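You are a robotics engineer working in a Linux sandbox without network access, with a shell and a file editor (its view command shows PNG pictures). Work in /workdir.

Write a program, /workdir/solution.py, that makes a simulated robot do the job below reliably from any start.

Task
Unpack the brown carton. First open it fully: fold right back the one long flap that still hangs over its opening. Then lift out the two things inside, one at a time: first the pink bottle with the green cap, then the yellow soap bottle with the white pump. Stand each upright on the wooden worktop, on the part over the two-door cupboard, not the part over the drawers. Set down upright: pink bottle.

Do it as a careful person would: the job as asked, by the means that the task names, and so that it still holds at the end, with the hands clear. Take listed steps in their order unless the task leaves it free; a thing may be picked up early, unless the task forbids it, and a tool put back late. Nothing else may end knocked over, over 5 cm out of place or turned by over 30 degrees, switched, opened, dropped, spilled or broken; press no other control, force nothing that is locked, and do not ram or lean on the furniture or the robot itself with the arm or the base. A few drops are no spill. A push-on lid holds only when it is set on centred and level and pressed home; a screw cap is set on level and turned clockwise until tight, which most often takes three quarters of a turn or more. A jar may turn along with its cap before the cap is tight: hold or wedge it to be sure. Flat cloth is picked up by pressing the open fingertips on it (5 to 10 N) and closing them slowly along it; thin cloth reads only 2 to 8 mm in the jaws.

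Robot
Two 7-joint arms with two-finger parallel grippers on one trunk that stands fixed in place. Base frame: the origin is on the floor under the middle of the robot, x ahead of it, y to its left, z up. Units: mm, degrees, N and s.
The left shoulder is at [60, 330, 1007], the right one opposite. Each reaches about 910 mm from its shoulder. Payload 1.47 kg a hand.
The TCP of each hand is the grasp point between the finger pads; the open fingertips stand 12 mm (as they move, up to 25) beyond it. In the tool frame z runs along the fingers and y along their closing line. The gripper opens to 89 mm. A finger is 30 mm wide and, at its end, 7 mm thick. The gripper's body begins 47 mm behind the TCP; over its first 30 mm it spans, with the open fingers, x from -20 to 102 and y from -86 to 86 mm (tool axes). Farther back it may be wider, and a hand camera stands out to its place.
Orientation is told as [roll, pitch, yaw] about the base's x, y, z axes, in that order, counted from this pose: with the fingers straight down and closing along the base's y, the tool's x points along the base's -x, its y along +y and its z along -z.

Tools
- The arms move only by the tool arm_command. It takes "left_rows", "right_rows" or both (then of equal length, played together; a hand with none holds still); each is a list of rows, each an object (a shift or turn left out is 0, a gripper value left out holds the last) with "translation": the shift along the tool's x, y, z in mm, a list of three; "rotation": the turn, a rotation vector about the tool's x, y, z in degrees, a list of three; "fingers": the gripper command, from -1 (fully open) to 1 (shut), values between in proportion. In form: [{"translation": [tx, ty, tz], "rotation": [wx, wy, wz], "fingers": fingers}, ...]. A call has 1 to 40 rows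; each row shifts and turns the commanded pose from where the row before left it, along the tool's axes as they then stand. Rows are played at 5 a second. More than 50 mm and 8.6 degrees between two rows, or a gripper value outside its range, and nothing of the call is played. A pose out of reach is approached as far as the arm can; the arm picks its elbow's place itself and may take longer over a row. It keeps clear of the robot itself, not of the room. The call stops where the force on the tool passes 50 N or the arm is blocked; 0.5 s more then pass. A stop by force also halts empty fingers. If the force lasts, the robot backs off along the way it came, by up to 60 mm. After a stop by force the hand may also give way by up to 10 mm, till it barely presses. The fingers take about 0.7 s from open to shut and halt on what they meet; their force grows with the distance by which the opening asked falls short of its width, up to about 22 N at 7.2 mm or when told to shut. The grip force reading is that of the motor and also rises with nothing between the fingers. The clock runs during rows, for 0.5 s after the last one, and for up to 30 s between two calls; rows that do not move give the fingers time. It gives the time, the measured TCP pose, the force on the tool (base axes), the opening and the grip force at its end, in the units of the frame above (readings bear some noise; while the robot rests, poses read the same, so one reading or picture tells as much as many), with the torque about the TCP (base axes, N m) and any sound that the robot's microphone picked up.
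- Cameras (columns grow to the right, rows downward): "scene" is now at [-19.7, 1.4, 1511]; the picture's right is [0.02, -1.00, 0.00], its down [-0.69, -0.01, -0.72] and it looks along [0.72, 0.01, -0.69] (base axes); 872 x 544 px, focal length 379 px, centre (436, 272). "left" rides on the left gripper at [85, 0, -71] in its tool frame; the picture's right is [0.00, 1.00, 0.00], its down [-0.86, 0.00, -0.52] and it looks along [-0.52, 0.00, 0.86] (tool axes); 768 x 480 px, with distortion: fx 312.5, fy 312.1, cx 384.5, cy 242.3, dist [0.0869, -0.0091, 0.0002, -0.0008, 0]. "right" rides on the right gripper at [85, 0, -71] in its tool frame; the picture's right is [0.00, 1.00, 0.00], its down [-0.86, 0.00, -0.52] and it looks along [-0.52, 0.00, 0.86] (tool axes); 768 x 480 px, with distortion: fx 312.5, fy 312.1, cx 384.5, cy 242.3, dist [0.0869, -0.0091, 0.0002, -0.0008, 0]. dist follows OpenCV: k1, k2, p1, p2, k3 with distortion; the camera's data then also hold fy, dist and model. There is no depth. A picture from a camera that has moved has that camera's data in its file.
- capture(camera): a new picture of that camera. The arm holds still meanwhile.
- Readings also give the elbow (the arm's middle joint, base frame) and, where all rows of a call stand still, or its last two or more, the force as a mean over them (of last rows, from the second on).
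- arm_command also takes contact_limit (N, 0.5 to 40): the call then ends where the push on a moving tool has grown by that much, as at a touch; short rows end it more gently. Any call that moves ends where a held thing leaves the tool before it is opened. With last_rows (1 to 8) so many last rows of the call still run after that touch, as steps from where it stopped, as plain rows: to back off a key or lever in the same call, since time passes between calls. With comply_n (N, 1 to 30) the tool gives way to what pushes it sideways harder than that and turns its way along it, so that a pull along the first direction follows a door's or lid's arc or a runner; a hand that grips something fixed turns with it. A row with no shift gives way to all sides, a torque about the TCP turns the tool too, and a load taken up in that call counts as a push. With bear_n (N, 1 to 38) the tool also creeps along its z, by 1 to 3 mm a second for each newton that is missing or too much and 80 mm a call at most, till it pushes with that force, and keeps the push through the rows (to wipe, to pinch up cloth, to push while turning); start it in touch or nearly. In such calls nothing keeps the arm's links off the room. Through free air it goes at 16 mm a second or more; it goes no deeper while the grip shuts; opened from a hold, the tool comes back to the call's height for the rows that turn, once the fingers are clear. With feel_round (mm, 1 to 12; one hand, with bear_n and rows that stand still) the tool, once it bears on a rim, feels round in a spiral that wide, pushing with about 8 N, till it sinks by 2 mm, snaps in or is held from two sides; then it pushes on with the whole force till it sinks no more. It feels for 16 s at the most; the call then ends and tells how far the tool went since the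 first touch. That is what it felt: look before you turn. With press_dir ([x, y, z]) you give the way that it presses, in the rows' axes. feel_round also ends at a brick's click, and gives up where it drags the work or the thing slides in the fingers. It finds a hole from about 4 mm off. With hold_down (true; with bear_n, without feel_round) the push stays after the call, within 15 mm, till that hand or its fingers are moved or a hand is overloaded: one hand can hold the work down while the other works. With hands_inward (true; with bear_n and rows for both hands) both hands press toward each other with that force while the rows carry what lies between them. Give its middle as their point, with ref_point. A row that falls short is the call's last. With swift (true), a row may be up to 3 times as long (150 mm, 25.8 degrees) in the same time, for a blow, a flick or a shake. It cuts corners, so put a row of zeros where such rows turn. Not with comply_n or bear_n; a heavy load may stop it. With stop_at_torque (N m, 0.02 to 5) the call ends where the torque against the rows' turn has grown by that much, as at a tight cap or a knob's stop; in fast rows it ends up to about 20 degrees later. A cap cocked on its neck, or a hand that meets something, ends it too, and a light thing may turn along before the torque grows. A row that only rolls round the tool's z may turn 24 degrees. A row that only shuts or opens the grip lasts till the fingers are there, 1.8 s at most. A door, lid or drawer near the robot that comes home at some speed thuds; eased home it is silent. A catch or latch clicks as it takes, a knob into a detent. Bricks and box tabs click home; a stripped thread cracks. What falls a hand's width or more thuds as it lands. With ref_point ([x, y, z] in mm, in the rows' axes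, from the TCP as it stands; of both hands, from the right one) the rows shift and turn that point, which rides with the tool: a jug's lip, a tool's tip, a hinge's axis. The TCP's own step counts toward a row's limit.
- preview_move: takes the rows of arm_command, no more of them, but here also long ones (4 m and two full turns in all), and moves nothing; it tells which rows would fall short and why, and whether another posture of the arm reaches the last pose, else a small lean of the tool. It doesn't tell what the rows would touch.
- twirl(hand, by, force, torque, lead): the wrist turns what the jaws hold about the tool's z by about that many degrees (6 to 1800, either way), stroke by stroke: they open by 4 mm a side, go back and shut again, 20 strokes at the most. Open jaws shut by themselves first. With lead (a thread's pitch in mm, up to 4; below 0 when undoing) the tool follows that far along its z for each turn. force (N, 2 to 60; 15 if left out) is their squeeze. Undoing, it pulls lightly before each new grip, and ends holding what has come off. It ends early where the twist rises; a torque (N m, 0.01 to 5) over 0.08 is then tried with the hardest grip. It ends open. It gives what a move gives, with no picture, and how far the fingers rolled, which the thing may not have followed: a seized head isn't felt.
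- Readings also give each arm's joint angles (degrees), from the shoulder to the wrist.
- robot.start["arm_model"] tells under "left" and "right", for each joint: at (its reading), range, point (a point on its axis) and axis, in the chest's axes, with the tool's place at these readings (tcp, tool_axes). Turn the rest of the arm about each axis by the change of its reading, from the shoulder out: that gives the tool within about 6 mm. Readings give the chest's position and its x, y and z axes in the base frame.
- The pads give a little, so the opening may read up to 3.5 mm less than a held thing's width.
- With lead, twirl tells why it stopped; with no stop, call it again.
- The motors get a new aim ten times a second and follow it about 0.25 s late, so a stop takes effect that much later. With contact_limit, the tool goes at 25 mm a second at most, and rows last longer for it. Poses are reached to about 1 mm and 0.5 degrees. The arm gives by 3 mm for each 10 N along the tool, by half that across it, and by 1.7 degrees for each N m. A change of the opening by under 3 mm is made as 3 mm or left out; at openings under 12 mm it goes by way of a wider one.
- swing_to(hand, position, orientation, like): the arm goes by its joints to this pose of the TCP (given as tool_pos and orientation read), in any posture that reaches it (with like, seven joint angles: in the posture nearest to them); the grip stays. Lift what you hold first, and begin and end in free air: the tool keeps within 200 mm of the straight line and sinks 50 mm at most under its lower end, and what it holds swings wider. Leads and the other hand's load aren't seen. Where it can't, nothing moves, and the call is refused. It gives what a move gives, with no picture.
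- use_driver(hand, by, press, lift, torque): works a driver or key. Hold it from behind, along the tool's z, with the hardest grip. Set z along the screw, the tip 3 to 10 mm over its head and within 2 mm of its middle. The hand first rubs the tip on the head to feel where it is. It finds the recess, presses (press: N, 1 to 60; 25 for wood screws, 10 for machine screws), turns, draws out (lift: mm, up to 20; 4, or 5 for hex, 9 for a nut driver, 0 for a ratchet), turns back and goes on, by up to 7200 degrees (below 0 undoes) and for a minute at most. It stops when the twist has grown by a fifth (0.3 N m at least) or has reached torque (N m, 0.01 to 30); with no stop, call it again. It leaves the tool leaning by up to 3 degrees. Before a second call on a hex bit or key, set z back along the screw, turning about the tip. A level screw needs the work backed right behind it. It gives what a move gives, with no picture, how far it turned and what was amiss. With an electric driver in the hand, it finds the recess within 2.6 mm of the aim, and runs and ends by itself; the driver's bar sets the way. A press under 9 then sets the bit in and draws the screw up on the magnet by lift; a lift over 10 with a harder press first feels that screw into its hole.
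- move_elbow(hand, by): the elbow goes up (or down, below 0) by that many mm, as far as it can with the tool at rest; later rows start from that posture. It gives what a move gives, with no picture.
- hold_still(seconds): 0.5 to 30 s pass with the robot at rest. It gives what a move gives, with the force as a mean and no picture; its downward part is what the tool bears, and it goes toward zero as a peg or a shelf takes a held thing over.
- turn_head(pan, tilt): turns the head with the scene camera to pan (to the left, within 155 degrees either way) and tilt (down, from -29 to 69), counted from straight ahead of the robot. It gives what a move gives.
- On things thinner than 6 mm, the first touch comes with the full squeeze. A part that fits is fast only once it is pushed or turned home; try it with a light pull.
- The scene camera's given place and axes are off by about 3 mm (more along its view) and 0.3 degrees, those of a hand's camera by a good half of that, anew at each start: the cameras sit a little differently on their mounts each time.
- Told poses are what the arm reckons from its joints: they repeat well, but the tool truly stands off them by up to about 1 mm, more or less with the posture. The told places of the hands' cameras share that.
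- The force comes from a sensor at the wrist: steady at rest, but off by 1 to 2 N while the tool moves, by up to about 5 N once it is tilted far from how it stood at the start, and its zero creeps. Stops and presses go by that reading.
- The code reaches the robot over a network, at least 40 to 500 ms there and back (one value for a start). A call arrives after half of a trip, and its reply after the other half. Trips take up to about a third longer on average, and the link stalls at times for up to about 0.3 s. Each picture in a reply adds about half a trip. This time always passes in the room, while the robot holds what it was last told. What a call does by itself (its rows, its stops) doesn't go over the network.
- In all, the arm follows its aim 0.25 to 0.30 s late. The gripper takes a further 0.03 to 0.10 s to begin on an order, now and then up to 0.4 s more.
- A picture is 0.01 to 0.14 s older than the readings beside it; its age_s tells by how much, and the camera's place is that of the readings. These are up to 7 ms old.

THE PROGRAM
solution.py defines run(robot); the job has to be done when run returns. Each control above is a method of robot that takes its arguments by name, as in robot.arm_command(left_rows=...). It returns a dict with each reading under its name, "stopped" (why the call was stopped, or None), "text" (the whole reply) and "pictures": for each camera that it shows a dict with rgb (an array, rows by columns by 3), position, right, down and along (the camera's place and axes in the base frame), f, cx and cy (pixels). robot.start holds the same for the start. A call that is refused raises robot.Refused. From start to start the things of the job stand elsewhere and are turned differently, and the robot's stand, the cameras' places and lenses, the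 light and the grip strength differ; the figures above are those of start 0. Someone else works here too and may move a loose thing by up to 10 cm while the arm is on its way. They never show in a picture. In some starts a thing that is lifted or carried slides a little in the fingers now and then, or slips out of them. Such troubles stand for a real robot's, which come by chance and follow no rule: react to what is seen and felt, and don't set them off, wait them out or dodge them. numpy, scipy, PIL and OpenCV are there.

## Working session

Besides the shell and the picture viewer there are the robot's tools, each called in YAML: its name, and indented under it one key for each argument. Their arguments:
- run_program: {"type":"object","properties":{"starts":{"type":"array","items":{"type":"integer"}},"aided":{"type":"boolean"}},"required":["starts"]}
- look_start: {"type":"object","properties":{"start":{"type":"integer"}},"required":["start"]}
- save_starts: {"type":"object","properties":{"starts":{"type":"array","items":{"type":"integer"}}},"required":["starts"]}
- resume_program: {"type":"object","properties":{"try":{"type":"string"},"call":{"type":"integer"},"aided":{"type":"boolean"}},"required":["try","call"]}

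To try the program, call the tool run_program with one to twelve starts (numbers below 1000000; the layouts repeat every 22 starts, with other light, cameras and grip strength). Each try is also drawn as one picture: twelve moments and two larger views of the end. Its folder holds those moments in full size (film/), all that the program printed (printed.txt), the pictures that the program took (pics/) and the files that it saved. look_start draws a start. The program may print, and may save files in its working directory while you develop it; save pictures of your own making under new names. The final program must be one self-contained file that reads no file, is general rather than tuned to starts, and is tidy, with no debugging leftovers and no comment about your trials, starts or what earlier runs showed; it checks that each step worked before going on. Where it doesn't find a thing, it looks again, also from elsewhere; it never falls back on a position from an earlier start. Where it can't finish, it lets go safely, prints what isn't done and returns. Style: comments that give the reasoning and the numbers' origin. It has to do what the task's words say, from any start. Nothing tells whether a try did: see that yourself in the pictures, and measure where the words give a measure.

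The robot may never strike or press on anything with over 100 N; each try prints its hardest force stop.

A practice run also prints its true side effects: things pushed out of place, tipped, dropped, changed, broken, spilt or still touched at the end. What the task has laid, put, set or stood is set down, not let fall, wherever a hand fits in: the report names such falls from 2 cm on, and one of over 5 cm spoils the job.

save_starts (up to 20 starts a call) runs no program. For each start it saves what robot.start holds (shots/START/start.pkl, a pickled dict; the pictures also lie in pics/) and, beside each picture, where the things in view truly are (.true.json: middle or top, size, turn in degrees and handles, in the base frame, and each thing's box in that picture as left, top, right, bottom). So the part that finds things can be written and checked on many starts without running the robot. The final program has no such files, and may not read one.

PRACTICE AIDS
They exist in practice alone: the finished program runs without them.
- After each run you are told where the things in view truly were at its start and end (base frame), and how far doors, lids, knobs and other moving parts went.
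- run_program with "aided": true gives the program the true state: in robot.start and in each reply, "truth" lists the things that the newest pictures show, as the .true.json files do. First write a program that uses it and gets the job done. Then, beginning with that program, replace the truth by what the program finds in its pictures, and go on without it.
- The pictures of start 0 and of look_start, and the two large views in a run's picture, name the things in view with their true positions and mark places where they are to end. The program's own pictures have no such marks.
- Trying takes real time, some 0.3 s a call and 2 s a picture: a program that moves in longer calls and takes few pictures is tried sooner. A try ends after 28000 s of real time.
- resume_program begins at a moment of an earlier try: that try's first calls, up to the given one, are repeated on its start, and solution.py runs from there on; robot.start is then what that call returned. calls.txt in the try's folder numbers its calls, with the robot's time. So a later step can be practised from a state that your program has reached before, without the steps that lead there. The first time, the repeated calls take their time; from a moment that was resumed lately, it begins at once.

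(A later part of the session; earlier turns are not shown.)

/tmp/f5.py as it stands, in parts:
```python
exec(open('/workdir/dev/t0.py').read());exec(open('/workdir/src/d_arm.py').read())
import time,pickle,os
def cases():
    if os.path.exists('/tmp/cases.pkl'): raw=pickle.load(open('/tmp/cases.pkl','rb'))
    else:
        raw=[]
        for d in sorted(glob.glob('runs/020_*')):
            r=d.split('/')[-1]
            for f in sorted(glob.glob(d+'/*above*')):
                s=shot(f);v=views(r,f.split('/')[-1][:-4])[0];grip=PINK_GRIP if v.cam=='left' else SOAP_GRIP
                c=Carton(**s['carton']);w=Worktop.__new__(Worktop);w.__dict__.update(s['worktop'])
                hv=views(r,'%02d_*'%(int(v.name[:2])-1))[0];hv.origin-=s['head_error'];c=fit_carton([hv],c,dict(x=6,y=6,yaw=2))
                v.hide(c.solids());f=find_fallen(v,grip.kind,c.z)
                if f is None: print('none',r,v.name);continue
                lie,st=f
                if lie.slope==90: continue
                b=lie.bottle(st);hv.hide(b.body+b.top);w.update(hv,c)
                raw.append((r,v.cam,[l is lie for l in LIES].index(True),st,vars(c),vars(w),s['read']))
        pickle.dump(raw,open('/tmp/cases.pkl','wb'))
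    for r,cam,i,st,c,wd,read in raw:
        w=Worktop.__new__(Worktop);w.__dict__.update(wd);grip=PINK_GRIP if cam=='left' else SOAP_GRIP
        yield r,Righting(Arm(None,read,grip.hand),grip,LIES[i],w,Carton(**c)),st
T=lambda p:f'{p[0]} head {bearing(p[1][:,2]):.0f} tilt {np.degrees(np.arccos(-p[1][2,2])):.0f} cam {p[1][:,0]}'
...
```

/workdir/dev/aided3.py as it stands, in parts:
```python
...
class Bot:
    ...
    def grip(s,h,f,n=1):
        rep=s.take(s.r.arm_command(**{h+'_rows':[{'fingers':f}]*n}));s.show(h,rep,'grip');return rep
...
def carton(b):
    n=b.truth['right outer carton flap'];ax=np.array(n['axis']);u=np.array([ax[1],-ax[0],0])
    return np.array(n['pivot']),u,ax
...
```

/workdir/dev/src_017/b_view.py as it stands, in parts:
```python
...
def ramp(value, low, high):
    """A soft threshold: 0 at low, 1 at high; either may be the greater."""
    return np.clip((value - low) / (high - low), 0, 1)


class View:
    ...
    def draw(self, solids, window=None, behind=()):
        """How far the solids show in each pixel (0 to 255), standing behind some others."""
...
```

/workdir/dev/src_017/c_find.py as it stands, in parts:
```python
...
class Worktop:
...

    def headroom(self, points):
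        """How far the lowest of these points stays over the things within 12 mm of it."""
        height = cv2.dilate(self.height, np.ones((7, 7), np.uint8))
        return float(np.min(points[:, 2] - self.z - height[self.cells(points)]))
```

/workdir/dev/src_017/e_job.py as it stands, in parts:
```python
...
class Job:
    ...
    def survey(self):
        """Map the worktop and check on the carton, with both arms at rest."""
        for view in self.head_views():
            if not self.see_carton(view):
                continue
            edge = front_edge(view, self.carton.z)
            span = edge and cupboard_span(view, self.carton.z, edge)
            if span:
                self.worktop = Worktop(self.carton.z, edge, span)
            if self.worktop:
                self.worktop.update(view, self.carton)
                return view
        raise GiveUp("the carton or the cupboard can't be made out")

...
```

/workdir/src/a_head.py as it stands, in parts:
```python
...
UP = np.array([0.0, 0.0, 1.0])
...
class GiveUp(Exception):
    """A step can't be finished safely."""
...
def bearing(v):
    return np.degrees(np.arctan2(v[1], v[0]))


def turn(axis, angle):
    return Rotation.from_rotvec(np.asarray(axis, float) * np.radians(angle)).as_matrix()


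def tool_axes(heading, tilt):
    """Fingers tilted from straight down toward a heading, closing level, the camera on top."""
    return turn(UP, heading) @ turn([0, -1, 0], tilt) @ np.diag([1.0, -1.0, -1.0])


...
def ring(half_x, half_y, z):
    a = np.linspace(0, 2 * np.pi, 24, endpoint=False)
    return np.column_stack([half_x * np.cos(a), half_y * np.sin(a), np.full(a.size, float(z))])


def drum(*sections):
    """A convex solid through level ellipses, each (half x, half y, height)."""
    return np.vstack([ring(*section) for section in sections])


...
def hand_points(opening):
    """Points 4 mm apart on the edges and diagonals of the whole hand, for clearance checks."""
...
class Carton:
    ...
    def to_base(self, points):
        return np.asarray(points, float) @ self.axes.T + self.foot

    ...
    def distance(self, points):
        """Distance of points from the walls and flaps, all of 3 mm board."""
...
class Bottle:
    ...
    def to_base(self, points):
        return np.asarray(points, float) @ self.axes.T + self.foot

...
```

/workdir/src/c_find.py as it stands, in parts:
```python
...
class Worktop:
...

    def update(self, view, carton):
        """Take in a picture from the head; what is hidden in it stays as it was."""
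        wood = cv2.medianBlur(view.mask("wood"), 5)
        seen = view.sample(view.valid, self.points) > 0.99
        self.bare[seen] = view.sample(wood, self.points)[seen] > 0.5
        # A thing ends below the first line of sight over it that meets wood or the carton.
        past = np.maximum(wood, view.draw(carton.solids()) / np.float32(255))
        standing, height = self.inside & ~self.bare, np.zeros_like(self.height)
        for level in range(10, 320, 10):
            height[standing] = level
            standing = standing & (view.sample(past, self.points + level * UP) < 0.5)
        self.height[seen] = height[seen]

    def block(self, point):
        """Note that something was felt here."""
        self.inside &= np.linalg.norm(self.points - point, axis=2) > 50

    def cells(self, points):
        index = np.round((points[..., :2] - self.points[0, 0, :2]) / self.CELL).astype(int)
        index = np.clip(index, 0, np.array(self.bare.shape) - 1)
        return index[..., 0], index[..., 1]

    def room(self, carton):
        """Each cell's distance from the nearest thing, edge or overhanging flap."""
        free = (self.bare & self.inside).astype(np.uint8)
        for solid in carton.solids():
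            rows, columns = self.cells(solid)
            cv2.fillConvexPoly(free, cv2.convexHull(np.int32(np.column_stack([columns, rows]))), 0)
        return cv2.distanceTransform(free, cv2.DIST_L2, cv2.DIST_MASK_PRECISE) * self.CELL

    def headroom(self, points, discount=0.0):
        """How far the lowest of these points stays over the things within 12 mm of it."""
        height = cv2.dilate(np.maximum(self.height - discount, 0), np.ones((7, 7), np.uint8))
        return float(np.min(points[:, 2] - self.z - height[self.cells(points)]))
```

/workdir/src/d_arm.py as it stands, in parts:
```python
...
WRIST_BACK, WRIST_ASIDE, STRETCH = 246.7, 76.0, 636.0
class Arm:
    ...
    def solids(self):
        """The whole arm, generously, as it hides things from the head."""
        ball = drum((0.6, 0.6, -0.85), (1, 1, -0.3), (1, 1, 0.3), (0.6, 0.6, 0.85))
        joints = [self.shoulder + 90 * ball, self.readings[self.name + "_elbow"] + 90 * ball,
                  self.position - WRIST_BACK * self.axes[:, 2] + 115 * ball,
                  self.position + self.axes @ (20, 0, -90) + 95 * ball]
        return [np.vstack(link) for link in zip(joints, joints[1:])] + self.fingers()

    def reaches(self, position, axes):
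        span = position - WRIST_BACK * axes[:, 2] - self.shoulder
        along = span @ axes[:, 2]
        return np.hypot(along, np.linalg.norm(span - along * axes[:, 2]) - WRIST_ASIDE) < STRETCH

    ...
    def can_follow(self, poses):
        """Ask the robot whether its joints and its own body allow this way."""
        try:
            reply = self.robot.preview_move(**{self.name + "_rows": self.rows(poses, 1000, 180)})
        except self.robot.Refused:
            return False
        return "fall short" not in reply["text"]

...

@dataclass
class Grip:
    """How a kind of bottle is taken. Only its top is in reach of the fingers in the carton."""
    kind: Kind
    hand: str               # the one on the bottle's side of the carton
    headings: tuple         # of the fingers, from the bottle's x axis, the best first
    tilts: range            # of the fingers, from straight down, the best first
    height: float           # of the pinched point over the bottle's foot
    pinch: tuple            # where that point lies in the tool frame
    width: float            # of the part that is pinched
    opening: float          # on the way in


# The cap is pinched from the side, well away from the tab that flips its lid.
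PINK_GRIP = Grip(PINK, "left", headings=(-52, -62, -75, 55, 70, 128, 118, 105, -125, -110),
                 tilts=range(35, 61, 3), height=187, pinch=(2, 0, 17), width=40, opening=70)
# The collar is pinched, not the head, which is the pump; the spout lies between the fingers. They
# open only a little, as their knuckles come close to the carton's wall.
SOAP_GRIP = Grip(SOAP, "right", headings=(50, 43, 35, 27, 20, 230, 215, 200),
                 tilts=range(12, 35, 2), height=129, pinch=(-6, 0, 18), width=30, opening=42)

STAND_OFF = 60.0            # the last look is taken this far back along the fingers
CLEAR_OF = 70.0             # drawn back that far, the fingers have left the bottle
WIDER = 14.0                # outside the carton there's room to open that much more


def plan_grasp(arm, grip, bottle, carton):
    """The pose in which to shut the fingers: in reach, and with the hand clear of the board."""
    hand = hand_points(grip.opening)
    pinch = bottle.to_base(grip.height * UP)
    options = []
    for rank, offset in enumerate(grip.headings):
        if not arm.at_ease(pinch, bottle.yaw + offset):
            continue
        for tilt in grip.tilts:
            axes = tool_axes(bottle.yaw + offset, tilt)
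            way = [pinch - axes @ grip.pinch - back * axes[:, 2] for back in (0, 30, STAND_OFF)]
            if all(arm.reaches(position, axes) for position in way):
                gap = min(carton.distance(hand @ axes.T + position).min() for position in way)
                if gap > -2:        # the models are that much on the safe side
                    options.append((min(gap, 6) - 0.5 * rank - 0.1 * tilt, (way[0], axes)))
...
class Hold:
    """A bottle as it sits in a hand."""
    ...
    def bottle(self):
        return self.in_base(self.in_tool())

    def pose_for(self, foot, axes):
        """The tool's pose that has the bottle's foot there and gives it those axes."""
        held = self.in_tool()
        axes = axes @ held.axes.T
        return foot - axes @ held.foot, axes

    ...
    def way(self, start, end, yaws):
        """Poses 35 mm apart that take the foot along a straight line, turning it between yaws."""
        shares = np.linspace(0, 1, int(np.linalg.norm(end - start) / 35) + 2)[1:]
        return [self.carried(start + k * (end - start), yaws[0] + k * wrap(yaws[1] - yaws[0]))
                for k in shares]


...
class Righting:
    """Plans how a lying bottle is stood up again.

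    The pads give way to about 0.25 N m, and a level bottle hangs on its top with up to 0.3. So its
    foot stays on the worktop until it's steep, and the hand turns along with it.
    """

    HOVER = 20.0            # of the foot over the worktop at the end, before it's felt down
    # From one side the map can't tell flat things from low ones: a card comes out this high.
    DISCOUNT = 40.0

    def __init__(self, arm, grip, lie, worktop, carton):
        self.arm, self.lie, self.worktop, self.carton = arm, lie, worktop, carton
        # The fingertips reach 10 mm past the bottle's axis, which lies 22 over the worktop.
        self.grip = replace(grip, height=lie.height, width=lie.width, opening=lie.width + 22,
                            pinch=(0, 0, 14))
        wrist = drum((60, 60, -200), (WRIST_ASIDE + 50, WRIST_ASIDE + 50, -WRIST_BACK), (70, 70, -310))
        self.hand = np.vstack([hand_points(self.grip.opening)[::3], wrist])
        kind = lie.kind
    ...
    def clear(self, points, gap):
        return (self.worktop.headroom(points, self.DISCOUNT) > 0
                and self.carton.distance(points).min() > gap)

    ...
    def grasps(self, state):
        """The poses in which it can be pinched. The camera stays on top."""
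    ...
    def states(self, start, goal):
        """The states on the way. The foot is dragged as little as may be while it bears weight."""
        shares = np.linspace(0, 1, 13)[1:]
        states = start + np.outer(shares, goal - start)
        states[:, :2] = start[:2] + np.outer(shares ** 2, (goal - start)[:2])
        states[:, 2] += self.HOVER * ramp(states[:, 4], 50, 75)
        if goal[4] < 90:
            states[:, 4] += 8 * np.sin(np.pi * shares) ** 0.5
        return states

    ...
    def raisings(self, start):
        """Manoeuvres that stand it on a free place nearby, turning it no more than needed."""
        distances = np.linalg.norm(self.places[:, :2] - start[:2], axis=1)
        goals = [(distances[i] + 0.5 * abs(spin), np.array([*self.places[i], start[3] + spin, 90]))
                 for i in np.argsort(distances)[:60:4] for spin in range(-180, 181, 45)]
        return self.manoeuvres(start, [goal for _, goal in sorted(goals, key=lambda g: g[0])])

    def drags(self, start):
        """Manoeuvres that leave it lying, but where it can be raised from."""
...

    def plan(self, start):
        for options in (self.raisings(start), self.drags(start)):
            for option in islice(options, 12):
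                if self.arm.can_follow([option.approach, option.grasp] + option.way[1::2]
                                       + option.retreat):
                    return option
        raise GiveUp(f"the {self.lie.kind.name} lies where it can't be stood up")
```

View /tmp/f1.png

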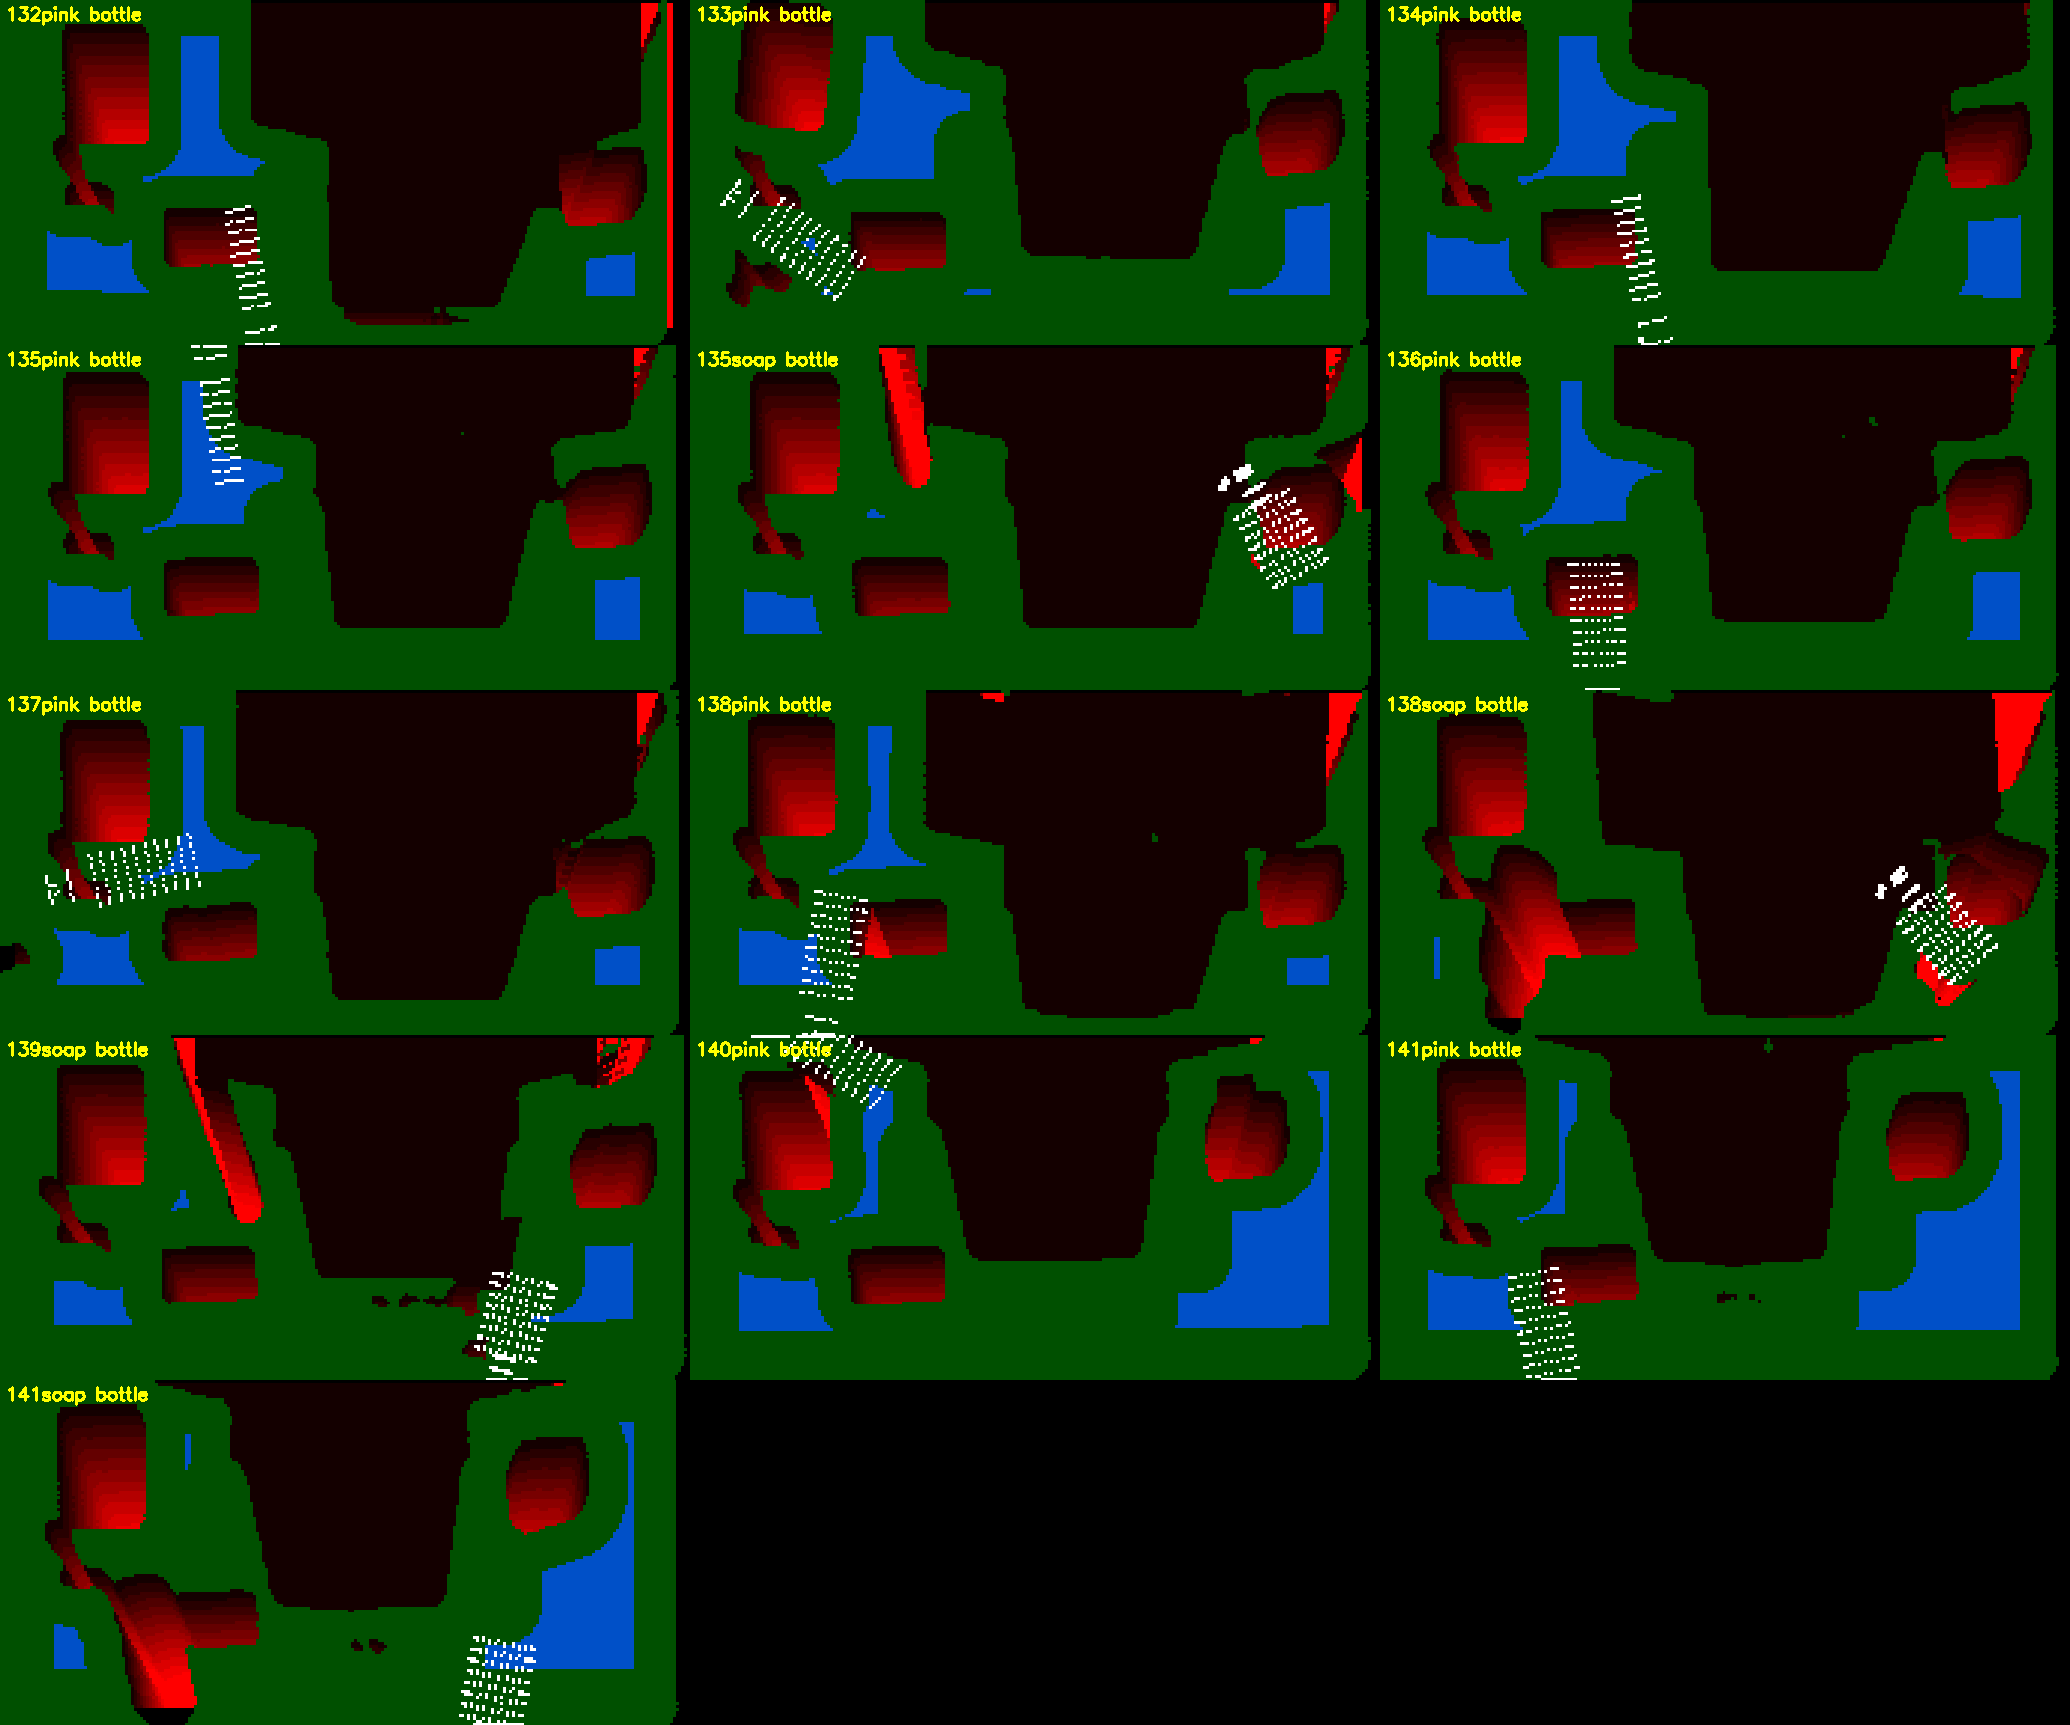

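```bash
cd /workdir && python - <<'E'
p='/workdir/src/c_find.py';s=open(p).read()
s=s.replace('''    def headroom(self, points, discount=0.0):
        """How far the lowest of these points stays over the things within 12 mm of it."""
        height = cv2.dilate(np.maximum(self.height - discount, 0), np.ones((7, 7), np.uint8))
''','''    def headroom(self, points):
        """How far the lowest of these points stays over the things within 12 mm of it."""
        height = cv2.dilate(self.height, np.ones((7, 7), np.uint8))
''')
s=s.replace('''    def update(self, view, carton):
        """Take in a picture from the head; what is hidden in it stays as it was."""''','''    def update(self, view, known):
        """Take in a picture from the head, with some known solids; what is hidden stays as it was."""''')
s=s.replace('''meets wood or the carton.
        past = np.maximum(wood, view.draw(carton.solids()) / np.float32(255))''','''meets wood or a known solid.
        past = np.maximum(wood, view.draw(known) / np.float32(255))''')
s=s.replace('''    def block(self, point):''','''    def flatten(self, points):
        """Note that a bottle lies here, so that the patches under it are flat or have gone.

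        From one side a flat card looks as high as it's long. Nothing flat here is 160 mm long.
        """
        _, patches = cv2.connectedComponents((self.height > 0).astype(np.uint8))
        self.height[np.isin(patches, patches[self.cells(points)]) & (self.height < 160)] = 0

    def block(self, point):''')
open(p,'w').write(s)
p='/workdir/src/d_arm.py';s=open(p).read()
s=s.replace('''    # From one side the map can't tell flat things from low ones: a card comes out this high.
    DISCOUNT = 40.0
''','')
s=s.replace('''        return (self.worktop.headroom(points, self.DISCOUNT) > 0
                and self.carton.distance(points).min() > gap)''','''        return self.worktop.headroom(points) > 0 and self.carton.distance(points).min() > gap''')
s=s.replace('''        """The states on the way. The foot is dragged as little as may be while it bears weight."""
        shares = np.linspace(0, 1, 13)[1:]
        states = start + np.outer(shares, goal - start)
        states[:, :2] = start[:2] + np.outer(shares ** 2, (goal - start)[:2])
''','''        """The states on the way: it rises first, and shifts and turns most when it's off the wood."""
        shares = np.linspace(0, 1, 13)[1:]
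        states = start + np.outer(shares ** 2, goal - start)
        states[:, 4] = start[4] + shares * (goal[4] - start[4])
''')
s=s.replace('''    def plan(self, start):
''','''    def plan(self, start):
        self.worktop.flatten(self.lie.bottle(start).to_base(self.skin))
''')
open(p,'w').write(s)
p='/workdir/src/e_job.py';s=open(p).read()
s=s.replace("self.worktop.update(view, self.carton)","self.worktop.update(view, self.carton.solids())")
open(p,'w').write(s)
E
sed -i 's/hv.hide(b.body+b.top);w.update(hv,c)/hv.hide(b.body+b.top,5);w.update(hv,c.solids()+b.body+b.top)/' /tmp/f5.py; rm -f /tmp/cases.pkl
cat > /tmp/f6.py <<'E'
__name__='x';exec(open('/tmp/f5.py').read())
for r,R,st in cases():
    R.worktop.flatten(R.lie.bottle(st).to_base(R.skin))
    t0=time.time();g=list(R.grasps(st));m=next(R.raisings(st),None) or next(R.drags(st),None)
    print(r[-3:],R.lie.kind.name[:4],R.lie.roll,st,len(g),'grasps',f'{time.time()-t0:.1f}s',m and f'\n     goal {m.goal} grasp {T(m.grasp)} end {T(m.way[-1])}',flush=True)
E
python /tmp/f6.py
```

```text
132 pink 0 [680.9 146.8 868.7 191.2   0. ] 4 grasps 0.3s 
     goal [589.4 305.  868.7 101.2  90. ] grasp [521.9 115.2 913.7] head 11 tilt 60 cam [0.5 0.1 0.9] end [ 590.8  298.1 1050.9] head 101 tilt 30 cam [ 0.2 -0.8 -0.5]
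133 pink 90 [576.2 290.  868.5  54.4   0. ] 6 grasps 0.1s 
     goal [612.  345.  868.5  54.4  90. ] grasp [682.2 448.2 903.2] head -38 tilt 25 cam [-0.6 -0.8  0. ] end [ 599.8  338.1 1078.8] head 29 tilt 89 cam [-0. -0. -1.]
134 pink 0 [692.  136.7 866.8 192.7   0. ] 5 grasps 0.5s 
     goal [590.  308.  866.8 102.7  90. ] grasp [533.8 101.  911.8] head 13 tilt 60 cam [0.5 0.1 0.9] end [ 591.5  301.2 1049. ] head 103 tilt 30 cam [ 0.2 -0.8 -0.5]
135 pink 0 [815.2 205.9 870.6 368.6   0. ] 0 grasps 0.0s None
135 soap -90 [ 692.7 -305.1  870.6   28.8   -5. ] 0 grasps 0.0s None
136 pink 90 [665.8 228.7 868.4 183.    0. ] 11 grasps 0.2s 
     goal [730.  288.  868.4 273.   90. ] grasp [475.6 224.6 903.1] head -85 tilt 25 cam [1.  0.1 0. ] end [ 723.4  300.4 1078.7] head -62 tilt 89 cam [-0.  0. -1.]
137 pink 90 [727.8 243.9 871.5 101.9   0. ] 8 grasps 0.1s 
     goal [732.  248.  871.5  11.9  90. ] grasp [682.9 428.8 906.2] head 10 tilt 25 cam [ 0.2 -1.   0. ] end [ 718.4  251.2 1081.8] head -13 tilt 89 cam [-0.  0. -1.]
138 pink 90 [687.5 302.3 872.6 170.8   0. ] 12 grasps 0.2s 
     goal [714.  311.  872.6 305.8  90. ] grasp [500.7 338.6 907.3] head -97 tilt 25 cam [ 1.  -0.2  0. ] end [ 701.8  317.8 1082.9] head -29 tilt 89 cam [-0.  0. -1.]
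138 soap -90 [ 580.4 -288.1  872.6   39.3   -5. ] 0 grasps 0.0s None
139 soap -90 [ 629.9 -138.9  865.5  166.1   -5. ] 3 grasps 2.0s None
140 pink 90 [886.7 236.3 870.3  56.4   0. ] 0 grasps 0.0s None
141 pink 90 [643.4 306.8 867.2 191.2   0. ] 12 grasps 0.1s 
     goal [614.  345.  867.2 281.2  90. ] grasp [445.1 267.7 896.2] head 11 tilt 60 cam [0.5 0.1 0.9] end [ 612.6  351.9 1089.4] head -79 tilt 30 cam [-0.2  0.8 -0.5]
141 soap -90 [ 609.5 -168.9  867.2  169.3   -5. ] 7 grasps 0.2s 
     goal [ 594.  -255.   867.2   79.3   90. ] grasp [ 476.5 -143.7  902.1] head -11 tilt 20 cam [ 0.9 -0.2  0.3] end [ 591.5 -268.3 1019.9] head 79 tilt 75 cam [-0.  -0.3 -1. ]
```

```bash
cd /workdir && python - <<'E'
p='/workdir/src/d_arm.py';s=open(p).read()
s=s[:s.index('@dataclass\nclass Manoeuvre')]+'''@dataclass
class Handling:
    """The tool's poses for one handling of a lying bottle, and the state that it's left in."""
    approach: tuple
    contact: tuple
    way: list
    retreat: list
    goal: np.ndarray


class Righting:
    """Plans how a lying bottle is stood up again.

    The pads give way to about 0.25 N m, and a level bottle hangs on its top with up to 0.3. So its
    foot stays on the worktop until it's steep, and the hand turns along with it. Where there's no
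    room or reach for that, it's first slid aside under the fingertips.
    """

    HOVER = 20.0            # of the foot over the worktop, before it's felt down
    RUN_UP = 120.0          # the hand comes in along the fingers from that far

    def __init__(self, arm, grip, lie, worktop, carton):
        self.arm, self.lie, self.worktop, self.carton = arm, lie, worktop, carton
        # The fingertips reach 10 mm past the bottle's axis, which lies 22 over the worktop.
        self.grip = replace(grip, height=lie.height, width=lie.width, opening=lie.width + 22,
                            pinch=(0, 0, 14))
        # The wrist's middle may lie to any side of the tool's axis.
        wrist = drum((60, 60, -200), (126, 126, -WRIST_BACK), (70, 70, -310))
        self.hand = np.vstack([hand_points(self.grip.opening)[::3], wrist])
        kind = lie.kind
        self.skin = np.vstack(kind.top + [ring(kind.half_length - 6, kind.half_width - 6, height)
                                          for height in np.arange(8, 0.65 * kind.height, 15)])
        roomy = worktop.room(carton) > kind.half_length + 8
        self.places = worktop.points[::5, ::5][roomy[::5, ::5]]

    def plan(self, start):
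        self.worktop.flatten(self.lie.bottle(start).to_base(self.skin))
        for options in (self.raisings(start), self.slides(start)):
            for option in islice(options, 15):
                if self.arm.can_follow([option.approach, option.contact, *option.way, *option.retreat]):
                    return option
        raise GiveUp(f"the {self.lie.kind.name} lies where it can't be stood up")

    def clear(self, points, gap):
        return self.worktop.headroom(points) > 0 and self.carton.distance(points).min() > gap

    def hand_fits(self, poses):
        return (all(self.arm.reaches(*pose) for pose in poses)
                and all(self.clear(self.hand @ axes.T + position, 6) for position, axes in poses))

    def bottle_fits(self, states):
        return all(self.clear(self.lie.bottle(state).to_base(self.skin), 0) for state in states)

    def run_up(self, position, axes):
        return [(position - back * axes[:, 2], axes) for back in np.linspace(self.RUN_UP, 0, 4)]

    def retreat(self, position, axes):
        """Back along the fingers, then up over the carton and a standing bottle."""
        back = position - CLEAR_OF * axes[:, 2]
        return [(back, axes), (np.append(back[:2], self.carton.z + 250), axes)]

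    def raisings(self, start):
        """Ways to stand it on a free place, those that shift and turn it least first."""
        lie, lying = self.lie, self.lie.bottle(start)
        pinch, along = lying.to_base(lie.height * UP), turn(UP, start[3])[:, 0]
        grasps = []
        for cant, lean in product(lie.cants, lie.leans):
            axes = turn(along, cant) @ tool_axes(start[3] + 180 * (lean < 0), abs(lean))
            way_in = self.run_up(pinch - axes @ self.grip.pinch, axes)
            if self.hand_fits(way_in):
                # A steep hand at the end keeps the wrist high and clear of things.
                grasps.append((lean + 2 * abs(cant), way_in))
        distances = np.linalg.norm(self.places[:, :2] - start[:2], axis=1)
        options = product(grasps, np.argsort(distances)[:60:4], range(-180, 181, 45))
        shares = np.linspace(0, 1, 13)[1:]
        for (_, way_in), place, spin in sorted(
                options, key=lambda o: o[0][0] + distances[o[1]] + abs(o[2]) / 2):
            goal = np.array([*self.places[place], start[3] + spin, 90])
            hold, standing = Hold(self.arm, self.grip, lying, way_in[-1]), lie.bottle(goal)
            end = hold.pose_for(standing.foot, standing.axes)
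            if not self.hand_fits([end] + self.retreat(*end)):
                continue
            # It rises evenly, but shifts and turns mostly once its foot is off the wood.
            states = start + np.outer(shares ** 2, goal - start)
            states[:, 4] = start[4] + shares * (90 - start[4])
            states[:, 2] += self.HOVER * ramp(states[:, 4], 50, 75)
            way = [hold.pose_for(b.foot, b.axes) for b in map(lie.bottle, states)]
            if self.hand_fits(way) and self.bottle_fits(states[1:]):
                yield Handling(way_in[0], way_in[-1], way, self.retreat(*end), goal)

    def slides(self, start):
        """Ways to slide it to where it can be raised, short ones toward the shoulder first."""
        spot = self.lie.bottle(start).to_base(0.35 * self.lie.kind.height * UP)
        spot[2] += spot[2] - start[2]       # on top of the body, over its centre of mass
        outward = bearing(spot - self.arm.shoulder)
        for far, direction in product((50, 100, 150, 200), (180, 150, 210, 120, 240, 90, 270)):
            shift = far * turn(UP, outward + direction)[:, 0]
            states = [start + (*(share * shift), 0, 0) for share in (0.25, 0.5, 0.75, 1)]
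            if (self.worktop.setback[self.worktop.cells(spot + shift)] < 60
                    or not self.bottle_fits(states) or not any(self.raisings(states[-1]))):
                continue
            for aside, tilt in product((0, 30, -30), (30, 45, 60)):
                axes = tool_axes(outward + aside, tilt)
                position = spot - axes @ (-15, 0, 24)       # the shut fingertips' lower edge
                way_in = self.run_up(position, axes)
                way = [(position + share * shift, axes) for share in (0.5, 1)]
                if self.hand_fits(way_in + way + self.retreat(*way[-1])):
                    yield Handling(way_in[0], way_in[-1], way, self.retreat(*way[-1]), states[-1])
                    break
'''
open(p,'w').write(s)
E
cat > /tmp/f6.py <<'E'
__name__='x';exec(open('/tmp/f5.py').read())
for r,R,st in cases():
    R.worktop.flatten(R.lie.bottle(st).to_base(R.skin))
    t0=time.time();m=next(R.raisings(st),None) or next(R.slides(st),None)
    print(r[-3:],R.lie.kind.name[:4],R.lie.roll,st,f'{time.time()-t0:.1f}s',m and f'\n     goal {m.goal} grasp {T(m.contact)} end {T(m.way[-1])}',flush=True)
E
python /tmp/f6.py
```

```text
132 pink 0 [680.9 146.8 868.7 191.2   0. ] 0.2s 
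     goal [589.4 305.  868.7 101.2  90. ] grasp [521.9 115.2 913.7] head 11 tilt 60 cam [0.5 0.1 0.9] end [ 590.8  298.1 1050.9] head 101 tilt 30 cam [ 0.2 -0.8 -0.5]
133 pink 90 [576.2 290.  868.5  54.4   0. ] 0.1s 
     goal [612.  345.  868.5   9.4  90. ] grasp [687.  444.7 904.5] head -126 tilt 1 cam [-0.6 -0.8  0. ] end [ 598.2  342.7 1078.8] head 9 tilt 89 cam [-0. -0. -1.]
134 pink 0 [692.  136.7 866.8 192.7   0. ] 0.4s 
     goal [590.  308.  866.8 102.7  90. ] grasp [533.8 101.  911.8] head 13 tilt 60 cam [0.5 0.1 0.9] end [ 591.5  301.2 1049. ] head 103 tilt 30 cam [ 0.2 -0.8 -0.5]
135 pink 0 [815.2 205.9 870.6 368.6   0. ] 0.0s None
135 soap -90 [ 692.7 -305.1  870.6   28.8   -5. ] 0.0s None
136 pink 90 [665.8 228.7 868.4 183.    0. ] 0.4s 
     goal [590.  388.  868.4  93.   90. ] grasp [464.  218.  897.4] head 3 tilt 60 cam [0.5 0.  0.9] end [ 590.4  381.  1090.5] head 93 tilt 30 cam [ 0.  -0.9 -0.5]
137 pink 90 [727.8 243.9 871.5 101.9   0. ] 0.3s 
     goal [732.  248.  871.5 -78.1  90. ] grasp [688.7 430.  907.5] head -78 tilt 1 cam [ 0.2 -1.   0. ] end [ 729.1  261.7 1081.8] head -78 tilt 89 cam [-0.  0. -1.]
138 pink 90 [687.5 302.3 872.6 170.8   0. ] 0.2s 
     goal [574.  331.  872.6  80.8  90. ] grasp [488.  334.6 901.6] head -9 tilt 60 cam [ 0.5 -0.1  0.9] end [ 572.9  324.1 1094.7] head 81 tilt 30 cam [-0.1 -0.9 -0.5]
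138 soap -90 [ 580.4 -288.1  872.6   39.3   -5. ] 0.0s None
139 soap -90 [ 629.9 -138.9  865.5  166.1   -5. ] 0.0s None
140 pink 90 [886.7 236.3 870.3  56.4   0. ] 0.0s None
141 pink 90 [643.4 306.8 867.2 191.2   0. ] 0.1s 
     goal [614.  345.  867.2 101.2  90. ] grasp [445.1 267.7 896.2] head 11 tilt 60 cam [0.5 0.1 0.9] end [ 615.4  338.1 1089.4] head 101 tilt 30 cam [ 0.2 -0.8 -0.5]
141 soap -90 [ 609.5 -168.9  867.2  169.3   -5. ] 0.2s 
     goal [ 594.  -255.   867.2   79.3   90. ] grasp [ 476.5 -143.7  902.1] head -11 tilt 20 cam [ 0.9 -0.2  0.3] end [ 591.5 -268.3 1019.9] head 79 tilt 75 cam [-0.  -0.3 -1. ]
```

```bash
cd /workdir && cat > /tmp/f7.py <<'E'
__name__='x';exec(open('/tmp/f5.py').read())
for r,R,st in cases():
    R.worktop.flatten(R.lie.bottle(st).to_base(R.skin))
    if next(R.raisings(st),None): continue
    P=lambda s:R.lie.bottle(s).to_base(R.skin)
    print(r,R.lie.kind.name,'start',R.worktop.headroom(P(st)),R.carton.distance(P(st)).min(),'z',P(st)[:,2].min()-R.worktop.z)
    spot=R.lie.bottle(st).to_base(0.35*R.lie.kind.height*UP);o=bearing(spot-R.arm.shoulder)
    for d in (180,150,210,120,240,90,270):
        sh=100*turn(UP,o+d)[:,0];S=[st+(*(k*sh),0,0) for k in (.25,.5,.75,1)]
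        print('   ',d,R.worktop.setback[R.worktop.cells(spot+sh)].round(),[(round(R.worktop.headroom(P(s))),round(R.carton.distance(P(s)).min())) for s in S])
E
python /tmp/f7.py
```

```text
020_start135 pink bottle start 5.372583002030524 136.47193550848786 z 6.0
    180 224.0 [(6, 133), (6, 135), (6, 138), (-4, 141)]
    150 217.0 [(6, 146), (6, 156), (6, 165), (-42, 175)]
    210 228.0 [(0, 121), (-3, 109), (6, 99), (-4, 90)]
    120 185.0 [(6, 156), (6, 168), (-50, 182), (-104, 199)]
    240 260.0 [(-4, 113), (-4, 90), (-4, 69), (-4, 49)]
    90 177.0 [(6, 160), (6, 176), (-45, 194), (-94, 213)]
    270 308.0 [(-4, 112), (-4, 88), (-4, 65), (-4, 45)]
020_start135 soap bottle start -0.32333413013577683 48.509022840442576 z -0.32333413013577683
    180 80.0 [(0, 35), (0, 35), (0, 37), (0, 39)]
    150 88.0 [(0, 25), (0, 9), (0, -1), (0, -1)]
    210 52.0 [(0, 48), (0, 59), (0, 73), (0, 88)]
    120 124.0 [(0, 25), (0, 7), (0, -1), (0, -1)]
    240 20.0 [(0, 60), (0, 78), (0, 99), (0, 121)]
    90 172.0 [(0, 34), (0, 9), (0, -1), (0, -1)]
    270 8.0 [(0, 68), (0, 91), (-297, 114), (-307, 138)]
020_start138 soap bottle start -21.33421969791459 12.743617775486612 z -0.32333413013577683
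    180 12.0 [(-35, 15), (-46, 16), (-49, 18), (-50, 20)]
    150 20.0 [(-39, 2), (-47, -1), (-50, -1), (-49, -1)]
    210 32.0 [(-27, 27), (-28, 41), (-34, 55), (-33, 69)]
    120 52.0 [(-39, -1), (-46, -1), (-46, -1), (-42, -1)]
    240 48.0 [(-15, 35), (-7, 58), (0, 80), (0, 103)]
    90 96.0 [(-38, -1), (-43, -1), (-44, -1), (-39, -1)]
    270 40.0 [(-10, 38), (0, 63), (0, 88), (0, 112)]
020_start139 soap bottle start -13.028867337911151 8.382567167648261 z -0.32333413013577683
    180 -27.0 [(-28, 25), (0, 49), (0, 74), (0, 98)]
    150 -27.0 [(-37, 20), (-36, 44), (-29, 68), (-26, 93)]
    210 -3.0 [(0, 30), (0, 54), (0, 79), (0, 104)]
    120 -18.0 [(-39, 14), (-39, 33), (-38, 53), (-35, 72)]
    240 44.0 [(0, 32), (0, 57), (0, 81), (0, 106)]
    90 22.0 [(-40, 3), (-40, 13), (-36, 22), (-24, 31)]
    270 96.0 [(0, 28), (0, 48), (0, 68), (0, 88)]
020_start140 pink bottle start -2.5 138.4918350289668 z -2.5
    180 182.0 [(-2, 126), (-2, 112), (-2, 102), (-2, 97)]
    150 130.0 [(-2, 138), (-2, 138), (-2, 141), (-2, 148)]
    210 230.0 [(-2, 117), (-2, 95), (-2, 73), (-2, 51)]
    120 98.0 [(-2, 151), (-2, 162), (-2, 176), (-2, 192)]
    240 270.0 [(-2, 114), (-2, 89), (-2, 64), (-2, 39)]
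    90 86.0 [(-2, 160), (-2, 181), (-2, 203), (-2, 224)]
    270 286.0 [(-2, 117), (-2, 96), (-2, 76), (-2, 61)]
```

```bash
cd /workdir && python - <<'E'
p='/workdir/src/d_arm.py';s=open(p).read()
old=s[s.index('    def clear(self, points, gap)'):s.index('    def run_up(')]
s=s.replace(old,'''    def clear(self, points, over, beside):
        return self.worktop.headroom(points) > over and self.carton.distance(points).min() > beside

    def hand_fits(self, poses):
        return (all(self.arm.reaches(*pose) for pose in poses)
                and all(self.clear(self.hand @ axes.T + position, 0, 6) for position, axes in poses))

    def bottle_fits(self, states):
        """It may pass over the map's lowest level, which is also that of shadows."""
        return all(self.clear(self.lie.bottle(state).to_base(self.skin), -15, 0) for state in states)

''')
s=s.replace("self.worktop.cells(spot + shift)] < 60","self.worktop.cells(spot + shift)] < 45").replace("product((50, 100, 150, 200), (180","product(range(30, 220, 30), (180")
open(p,'w').write(s)
p='/workdir/src/c_find.py';s=open(p).read()
s=s.replace('''        past = np.maximum(wood, view.draw(known) / np.float32(255))''','''        past = np.maximum(wood, cv2.dilate(view.draw(known), np.ones((9, 9))) / np.float32(255))''')
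s=s.replace('''        _, patches = cv2.connectedComponents((self.height > 0).astype(np.uint8))
''','''        _, patches = cv2.connectedComponents((self.widened() > 0).astype(np.uint8))
''')
s=s.replace('''    def headroom(self, points):
        """How far the lowest of these points stays over the things within 12 mm of it."""
        height = cv2.dilate(self.height, np.ones((7, 7), np.uint8))
        return float(np.min(points[:, 2] - self.z - height[self.cells(points)]))
''','''    def widened(self):
        """The heights, with each thing taken 12 mm wider all round."""
        return cv2.dilate(self.height, np.ones((7, 7), np.uint8))

    def headroom(self, points):
        """How far the lowest of these points stays over the things there."""
        return float(np.min(points[:, 2] - self.z - self.widened()[self.cells(points)]))
''')
open(p,'w').write(s)
E
rm /tmp/cases.pkl; python /tmp/f6.py | grep -A1 -E 'soap|135|140'
```

```text
135 pink 0 [815.2 205.9 870.6 368.6   0. ] 0.1s None
135 soap -90 [ 692.7 -305.1  870.6   28.8   -5. ] 0.2s None
136 pink 90 [665.8 228.7 868.4 183.    0. ] 0.4s 
--
138 soap -90 [ 580.4 -288.1  872.6   39.3   -5. ] 0.2s None
139 soap -90 [ 629.9 -138.9  865.5  166.1   -5. ] 1.8s 
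     goal [ 674.4 -250.3  865.5  166.1   -5. ] grasp [ 567.1 -127.2  949. ] head 22 tilt 45 cam [0.7 0.3 0.7] end [ 611.7 -238.6  949. ] head 22 tilt 45 cam [0.7 0.3 0.7]
140 pink 90 [886.7 236.3 870.3  56.4   0. ] 0.1s 
     goal [736.8 242.2 870.3  56.4   0. ] grasp [920.  296.3 941.9] head -2 tilt 45 cam [ 0.7 -0.   0.7] end [770.1 302.2 941.9] head -2 tilt 45 cam [ 0.7 -0.   0.7]
--
141 soap -90 [ 609.5 -168.9  867.2  169.3   -5. ] 0.2s 
     goal [ 594.  -255.   867.2   79.3   90. ] grasp [ 476.5 -143.7  902.1] head -11 tilt 20 cam [ 0.9 -0.2  0.3] end [ 591.5 -268.3 1019.9] head 79 tilt 75 cam [-0.  -0.3 -1. ]
```

```bash
cd /workdir && cat > /tmp/f7.py <<'E'
__name__='x';exec(open('/tmp/f5.py').read())
for r,R,st in cases():
    R.worktop.flatten(R.lie.bottle(st).to_base(R.skin))
    if next(R.raisings(st),None) or next(R.slides(st),None): continue
    P=lambda s:R.lie.bottle(s).to_base(R.skin)
    print(r,R.lie.kind.name,'start',R.worktop.headroom(P(st)),R.carton.distance(P(st)).min(),R.carton)
    spot=R.lie.bottle(st).to_base(0.35*R.lie.kind.height*UP);o=bearing(spot-R.arm.shoulder)
    for far,d in product((60,120,180),(180,210,240,270)):
        sh=far*turn(UP,o+d)[:,0];S=[st+(*(k*sh),0,0) for k in (.25,.5,.75,1)];s=S[-1]
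        if R.worktop.setback[R.worktop.cells(spot+sh)]<45: continue
        pinch=R.lie.bottle(s).to_base(R.lie.height*UP);al=turn(UP,s[3])[:,0];G=[]
        for cant,lean in product(R.lie.cants,R.lie.leans[-2:]):
            ax=turn(al,cant)@tool_axes(s[3],lean);w=R.run_up(pinch-ax@R.grip.pinch,ax);pts=np.vstack([R.hand@a.T+p for p,a in w])
            G.append((cant,lean,int(all(R.arm.reaches(*p) for p in w)),round(R.worktop.headroom(pts)),round(R.carton.distance(pts).min())))
        print('   ',far,d,R.bottle_fits(S),any(R.raisings(s)),pinch,G)
E
python /tmp/f7.py
```

```text
020_start135 pink bottle start 6.0 136.47193550848786 Carton(x=np.float64(700.6512104191225), y=np.float64(-50.20440774245284), z=np.float64(870.595131200162), yaw=np.float64(-0.21112799361283707), flap=170.0)
    60 180 True False [904.  236.6 908.6] [(0, 1, 0, 28, 96), (0, 15, 0, 19, 66)]
    60 210 True False [907.9 205.8 908.6] [(0, 1, 0, 32, 81), (0, 15, 0, 28, 43)]
    60 240 True False [926.7 181.1 908.6] [(0, 1, 0, 32, 79), (0, 15, 0, 28, 45)]
    60 270 True False [955.3 169.  908.6] [(0, 1, 0, 32, 87), (0, 15, 0, 28, 54)]
    120 180 False False [844.6 244.8 908.6] [(0, 1, 0, -14, 66), (0, 15, 0, -19, 37)]
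    120 210 True False [852.4 183.1 908.6] [(0, 1, 0, 32, 22), (0, 15, 0, 28, 7)]
    120 240 True False [889.9 133.7 908.6] [(0, 1, 0, 32, 20), (0, 15, 0, 28, 3)]
    120 270 True False [947.2 109.6 908.6] [(0, 1, 0, 32, 37), (0, 15, 0, 28, 11)]
    180 180 False False [785.2 252.9 908.6] [(0, 1, 0, 16, 36), (0, 15, 1, 28, 33)]
    180 210 False False [796.8 160.5 908.6] [(0, 1, 0, 32, -1), (0, 15, 0, 28, -1)]
    180 240 False False [853.1  86.3 908.6] [(0, 1, 0, 32, -1), (0, 15, 0, 28, -1)]
    180 270 True False [939.   50.1 908.6] [(0, 1, 0, 32, 20), (0, 15, 0, 28, -1)]
020_start135 soap bottle start -0.32333413013577683 48.509022840442576 Carton(x=np.float64(700.2921653433108), y=np.float64(-50.138750949568454), z=np.float64(870.595131200162), yaw=np.float64(-0.38102839140746636), flap=170.0)
    60 180 True False [ 747.2 -246.9  892.3] [(0, 1, 0, 13, -1), (0, 20, 1, 9, -1), (25, 1, 0, -185, 11), (25, 20, 1, -68, 26), (-25, 1, 1, 1, -1), (-25, 20, 1, -4, -1)]
    60 210 True False [ 757.6 -276.2  892.3] [(0, 1, 0, -28, -1), (0, 20, 1, -22, 1), (25, 1, 0, -230, 31), (25, 20, 1, -231, 52), (-25, 1, 1, 1, -1), (-25, 20, 1, -4, -1)]
    60 240 True False [ 781.2 -296.4  892.3] [(0, 1, 0, -230, 3), (0, 20, 1, -234, 20), (25, 1, 0, -270, 52), (25, 20, 0, -273, 70), (-25, 1, 1, 1, -1), (-25, 20, 1, -4, -1)]
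    60 270 True False [ 811.7 -302.1  892.3] [(0, 1, 0, -249, 11), (0, 20, 1, -253, 26), (25, 1, 0, -276, 69), (25, 20, 0, -281, 74), (-25, 1, 0, 1, -1), (-25, 20, 1, -4, -1)]
    120 180 True False [ 687.4 -251.5  892.3] [(0, 1, 1, 13, -1), (0, 20, 1, 9, -1), (25, 1, 0, -88, 12), (25, 20, 1, -42, 30), (-25, 1, 1, 1, -1), (-25, 20, 1, -4, -1)]
020_start138 soap bottle start -0.32333413013577683 12.743617775486612 Carton(x=np.float64(604.4358235394488), y=np.float64(-35.730947301219175), z=np.float64(872.6143223425701), yaw=np.float64(3.7726942785980273), flap=170.0)
    60 180 True False [ 622.  -213.8  894.3] [(0, 1, 1, 13, -1), (0, 20, 1, 9, -1), (25, 1, 0, -52, -1), (25, 20, 1, -3, 9), (-25, 1, 1, 1, -1), (-25, 20, 1, -4, -1)]
    60 210 True False [ 634.1 -242.4  894.3] [(0, 1, 1, 13, -1), (0, 20, 1, 9, -1), (25, 1, 0, -88, 16), (25, 20, 1, -3, 36), (-25, 1, 1, 1, -1), (-25, 20, 1, -4, -1)]
    60 240 True False [ 658.9 -261.1  894.3] [(0, 1, 1, 13, -1), (0, 20, 1, 9, -1), (25, 1, 0, -88, 33), (25, 20, 1, -3, 58), (-25, 1, 1, 1, -1), (-25, 20, 1, -4, -1)]
    60 270 True False [ 689.7 -264.9  894.3] [(0, 1, 1, 13, -1), (0, 20, 1, 9, 15), (25, 1, 0, -88, 39), (25, 20, 1, -3, 64), (-25, 1, 1, 1, -1), (-25, 20, 1, -4, -1)]
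```

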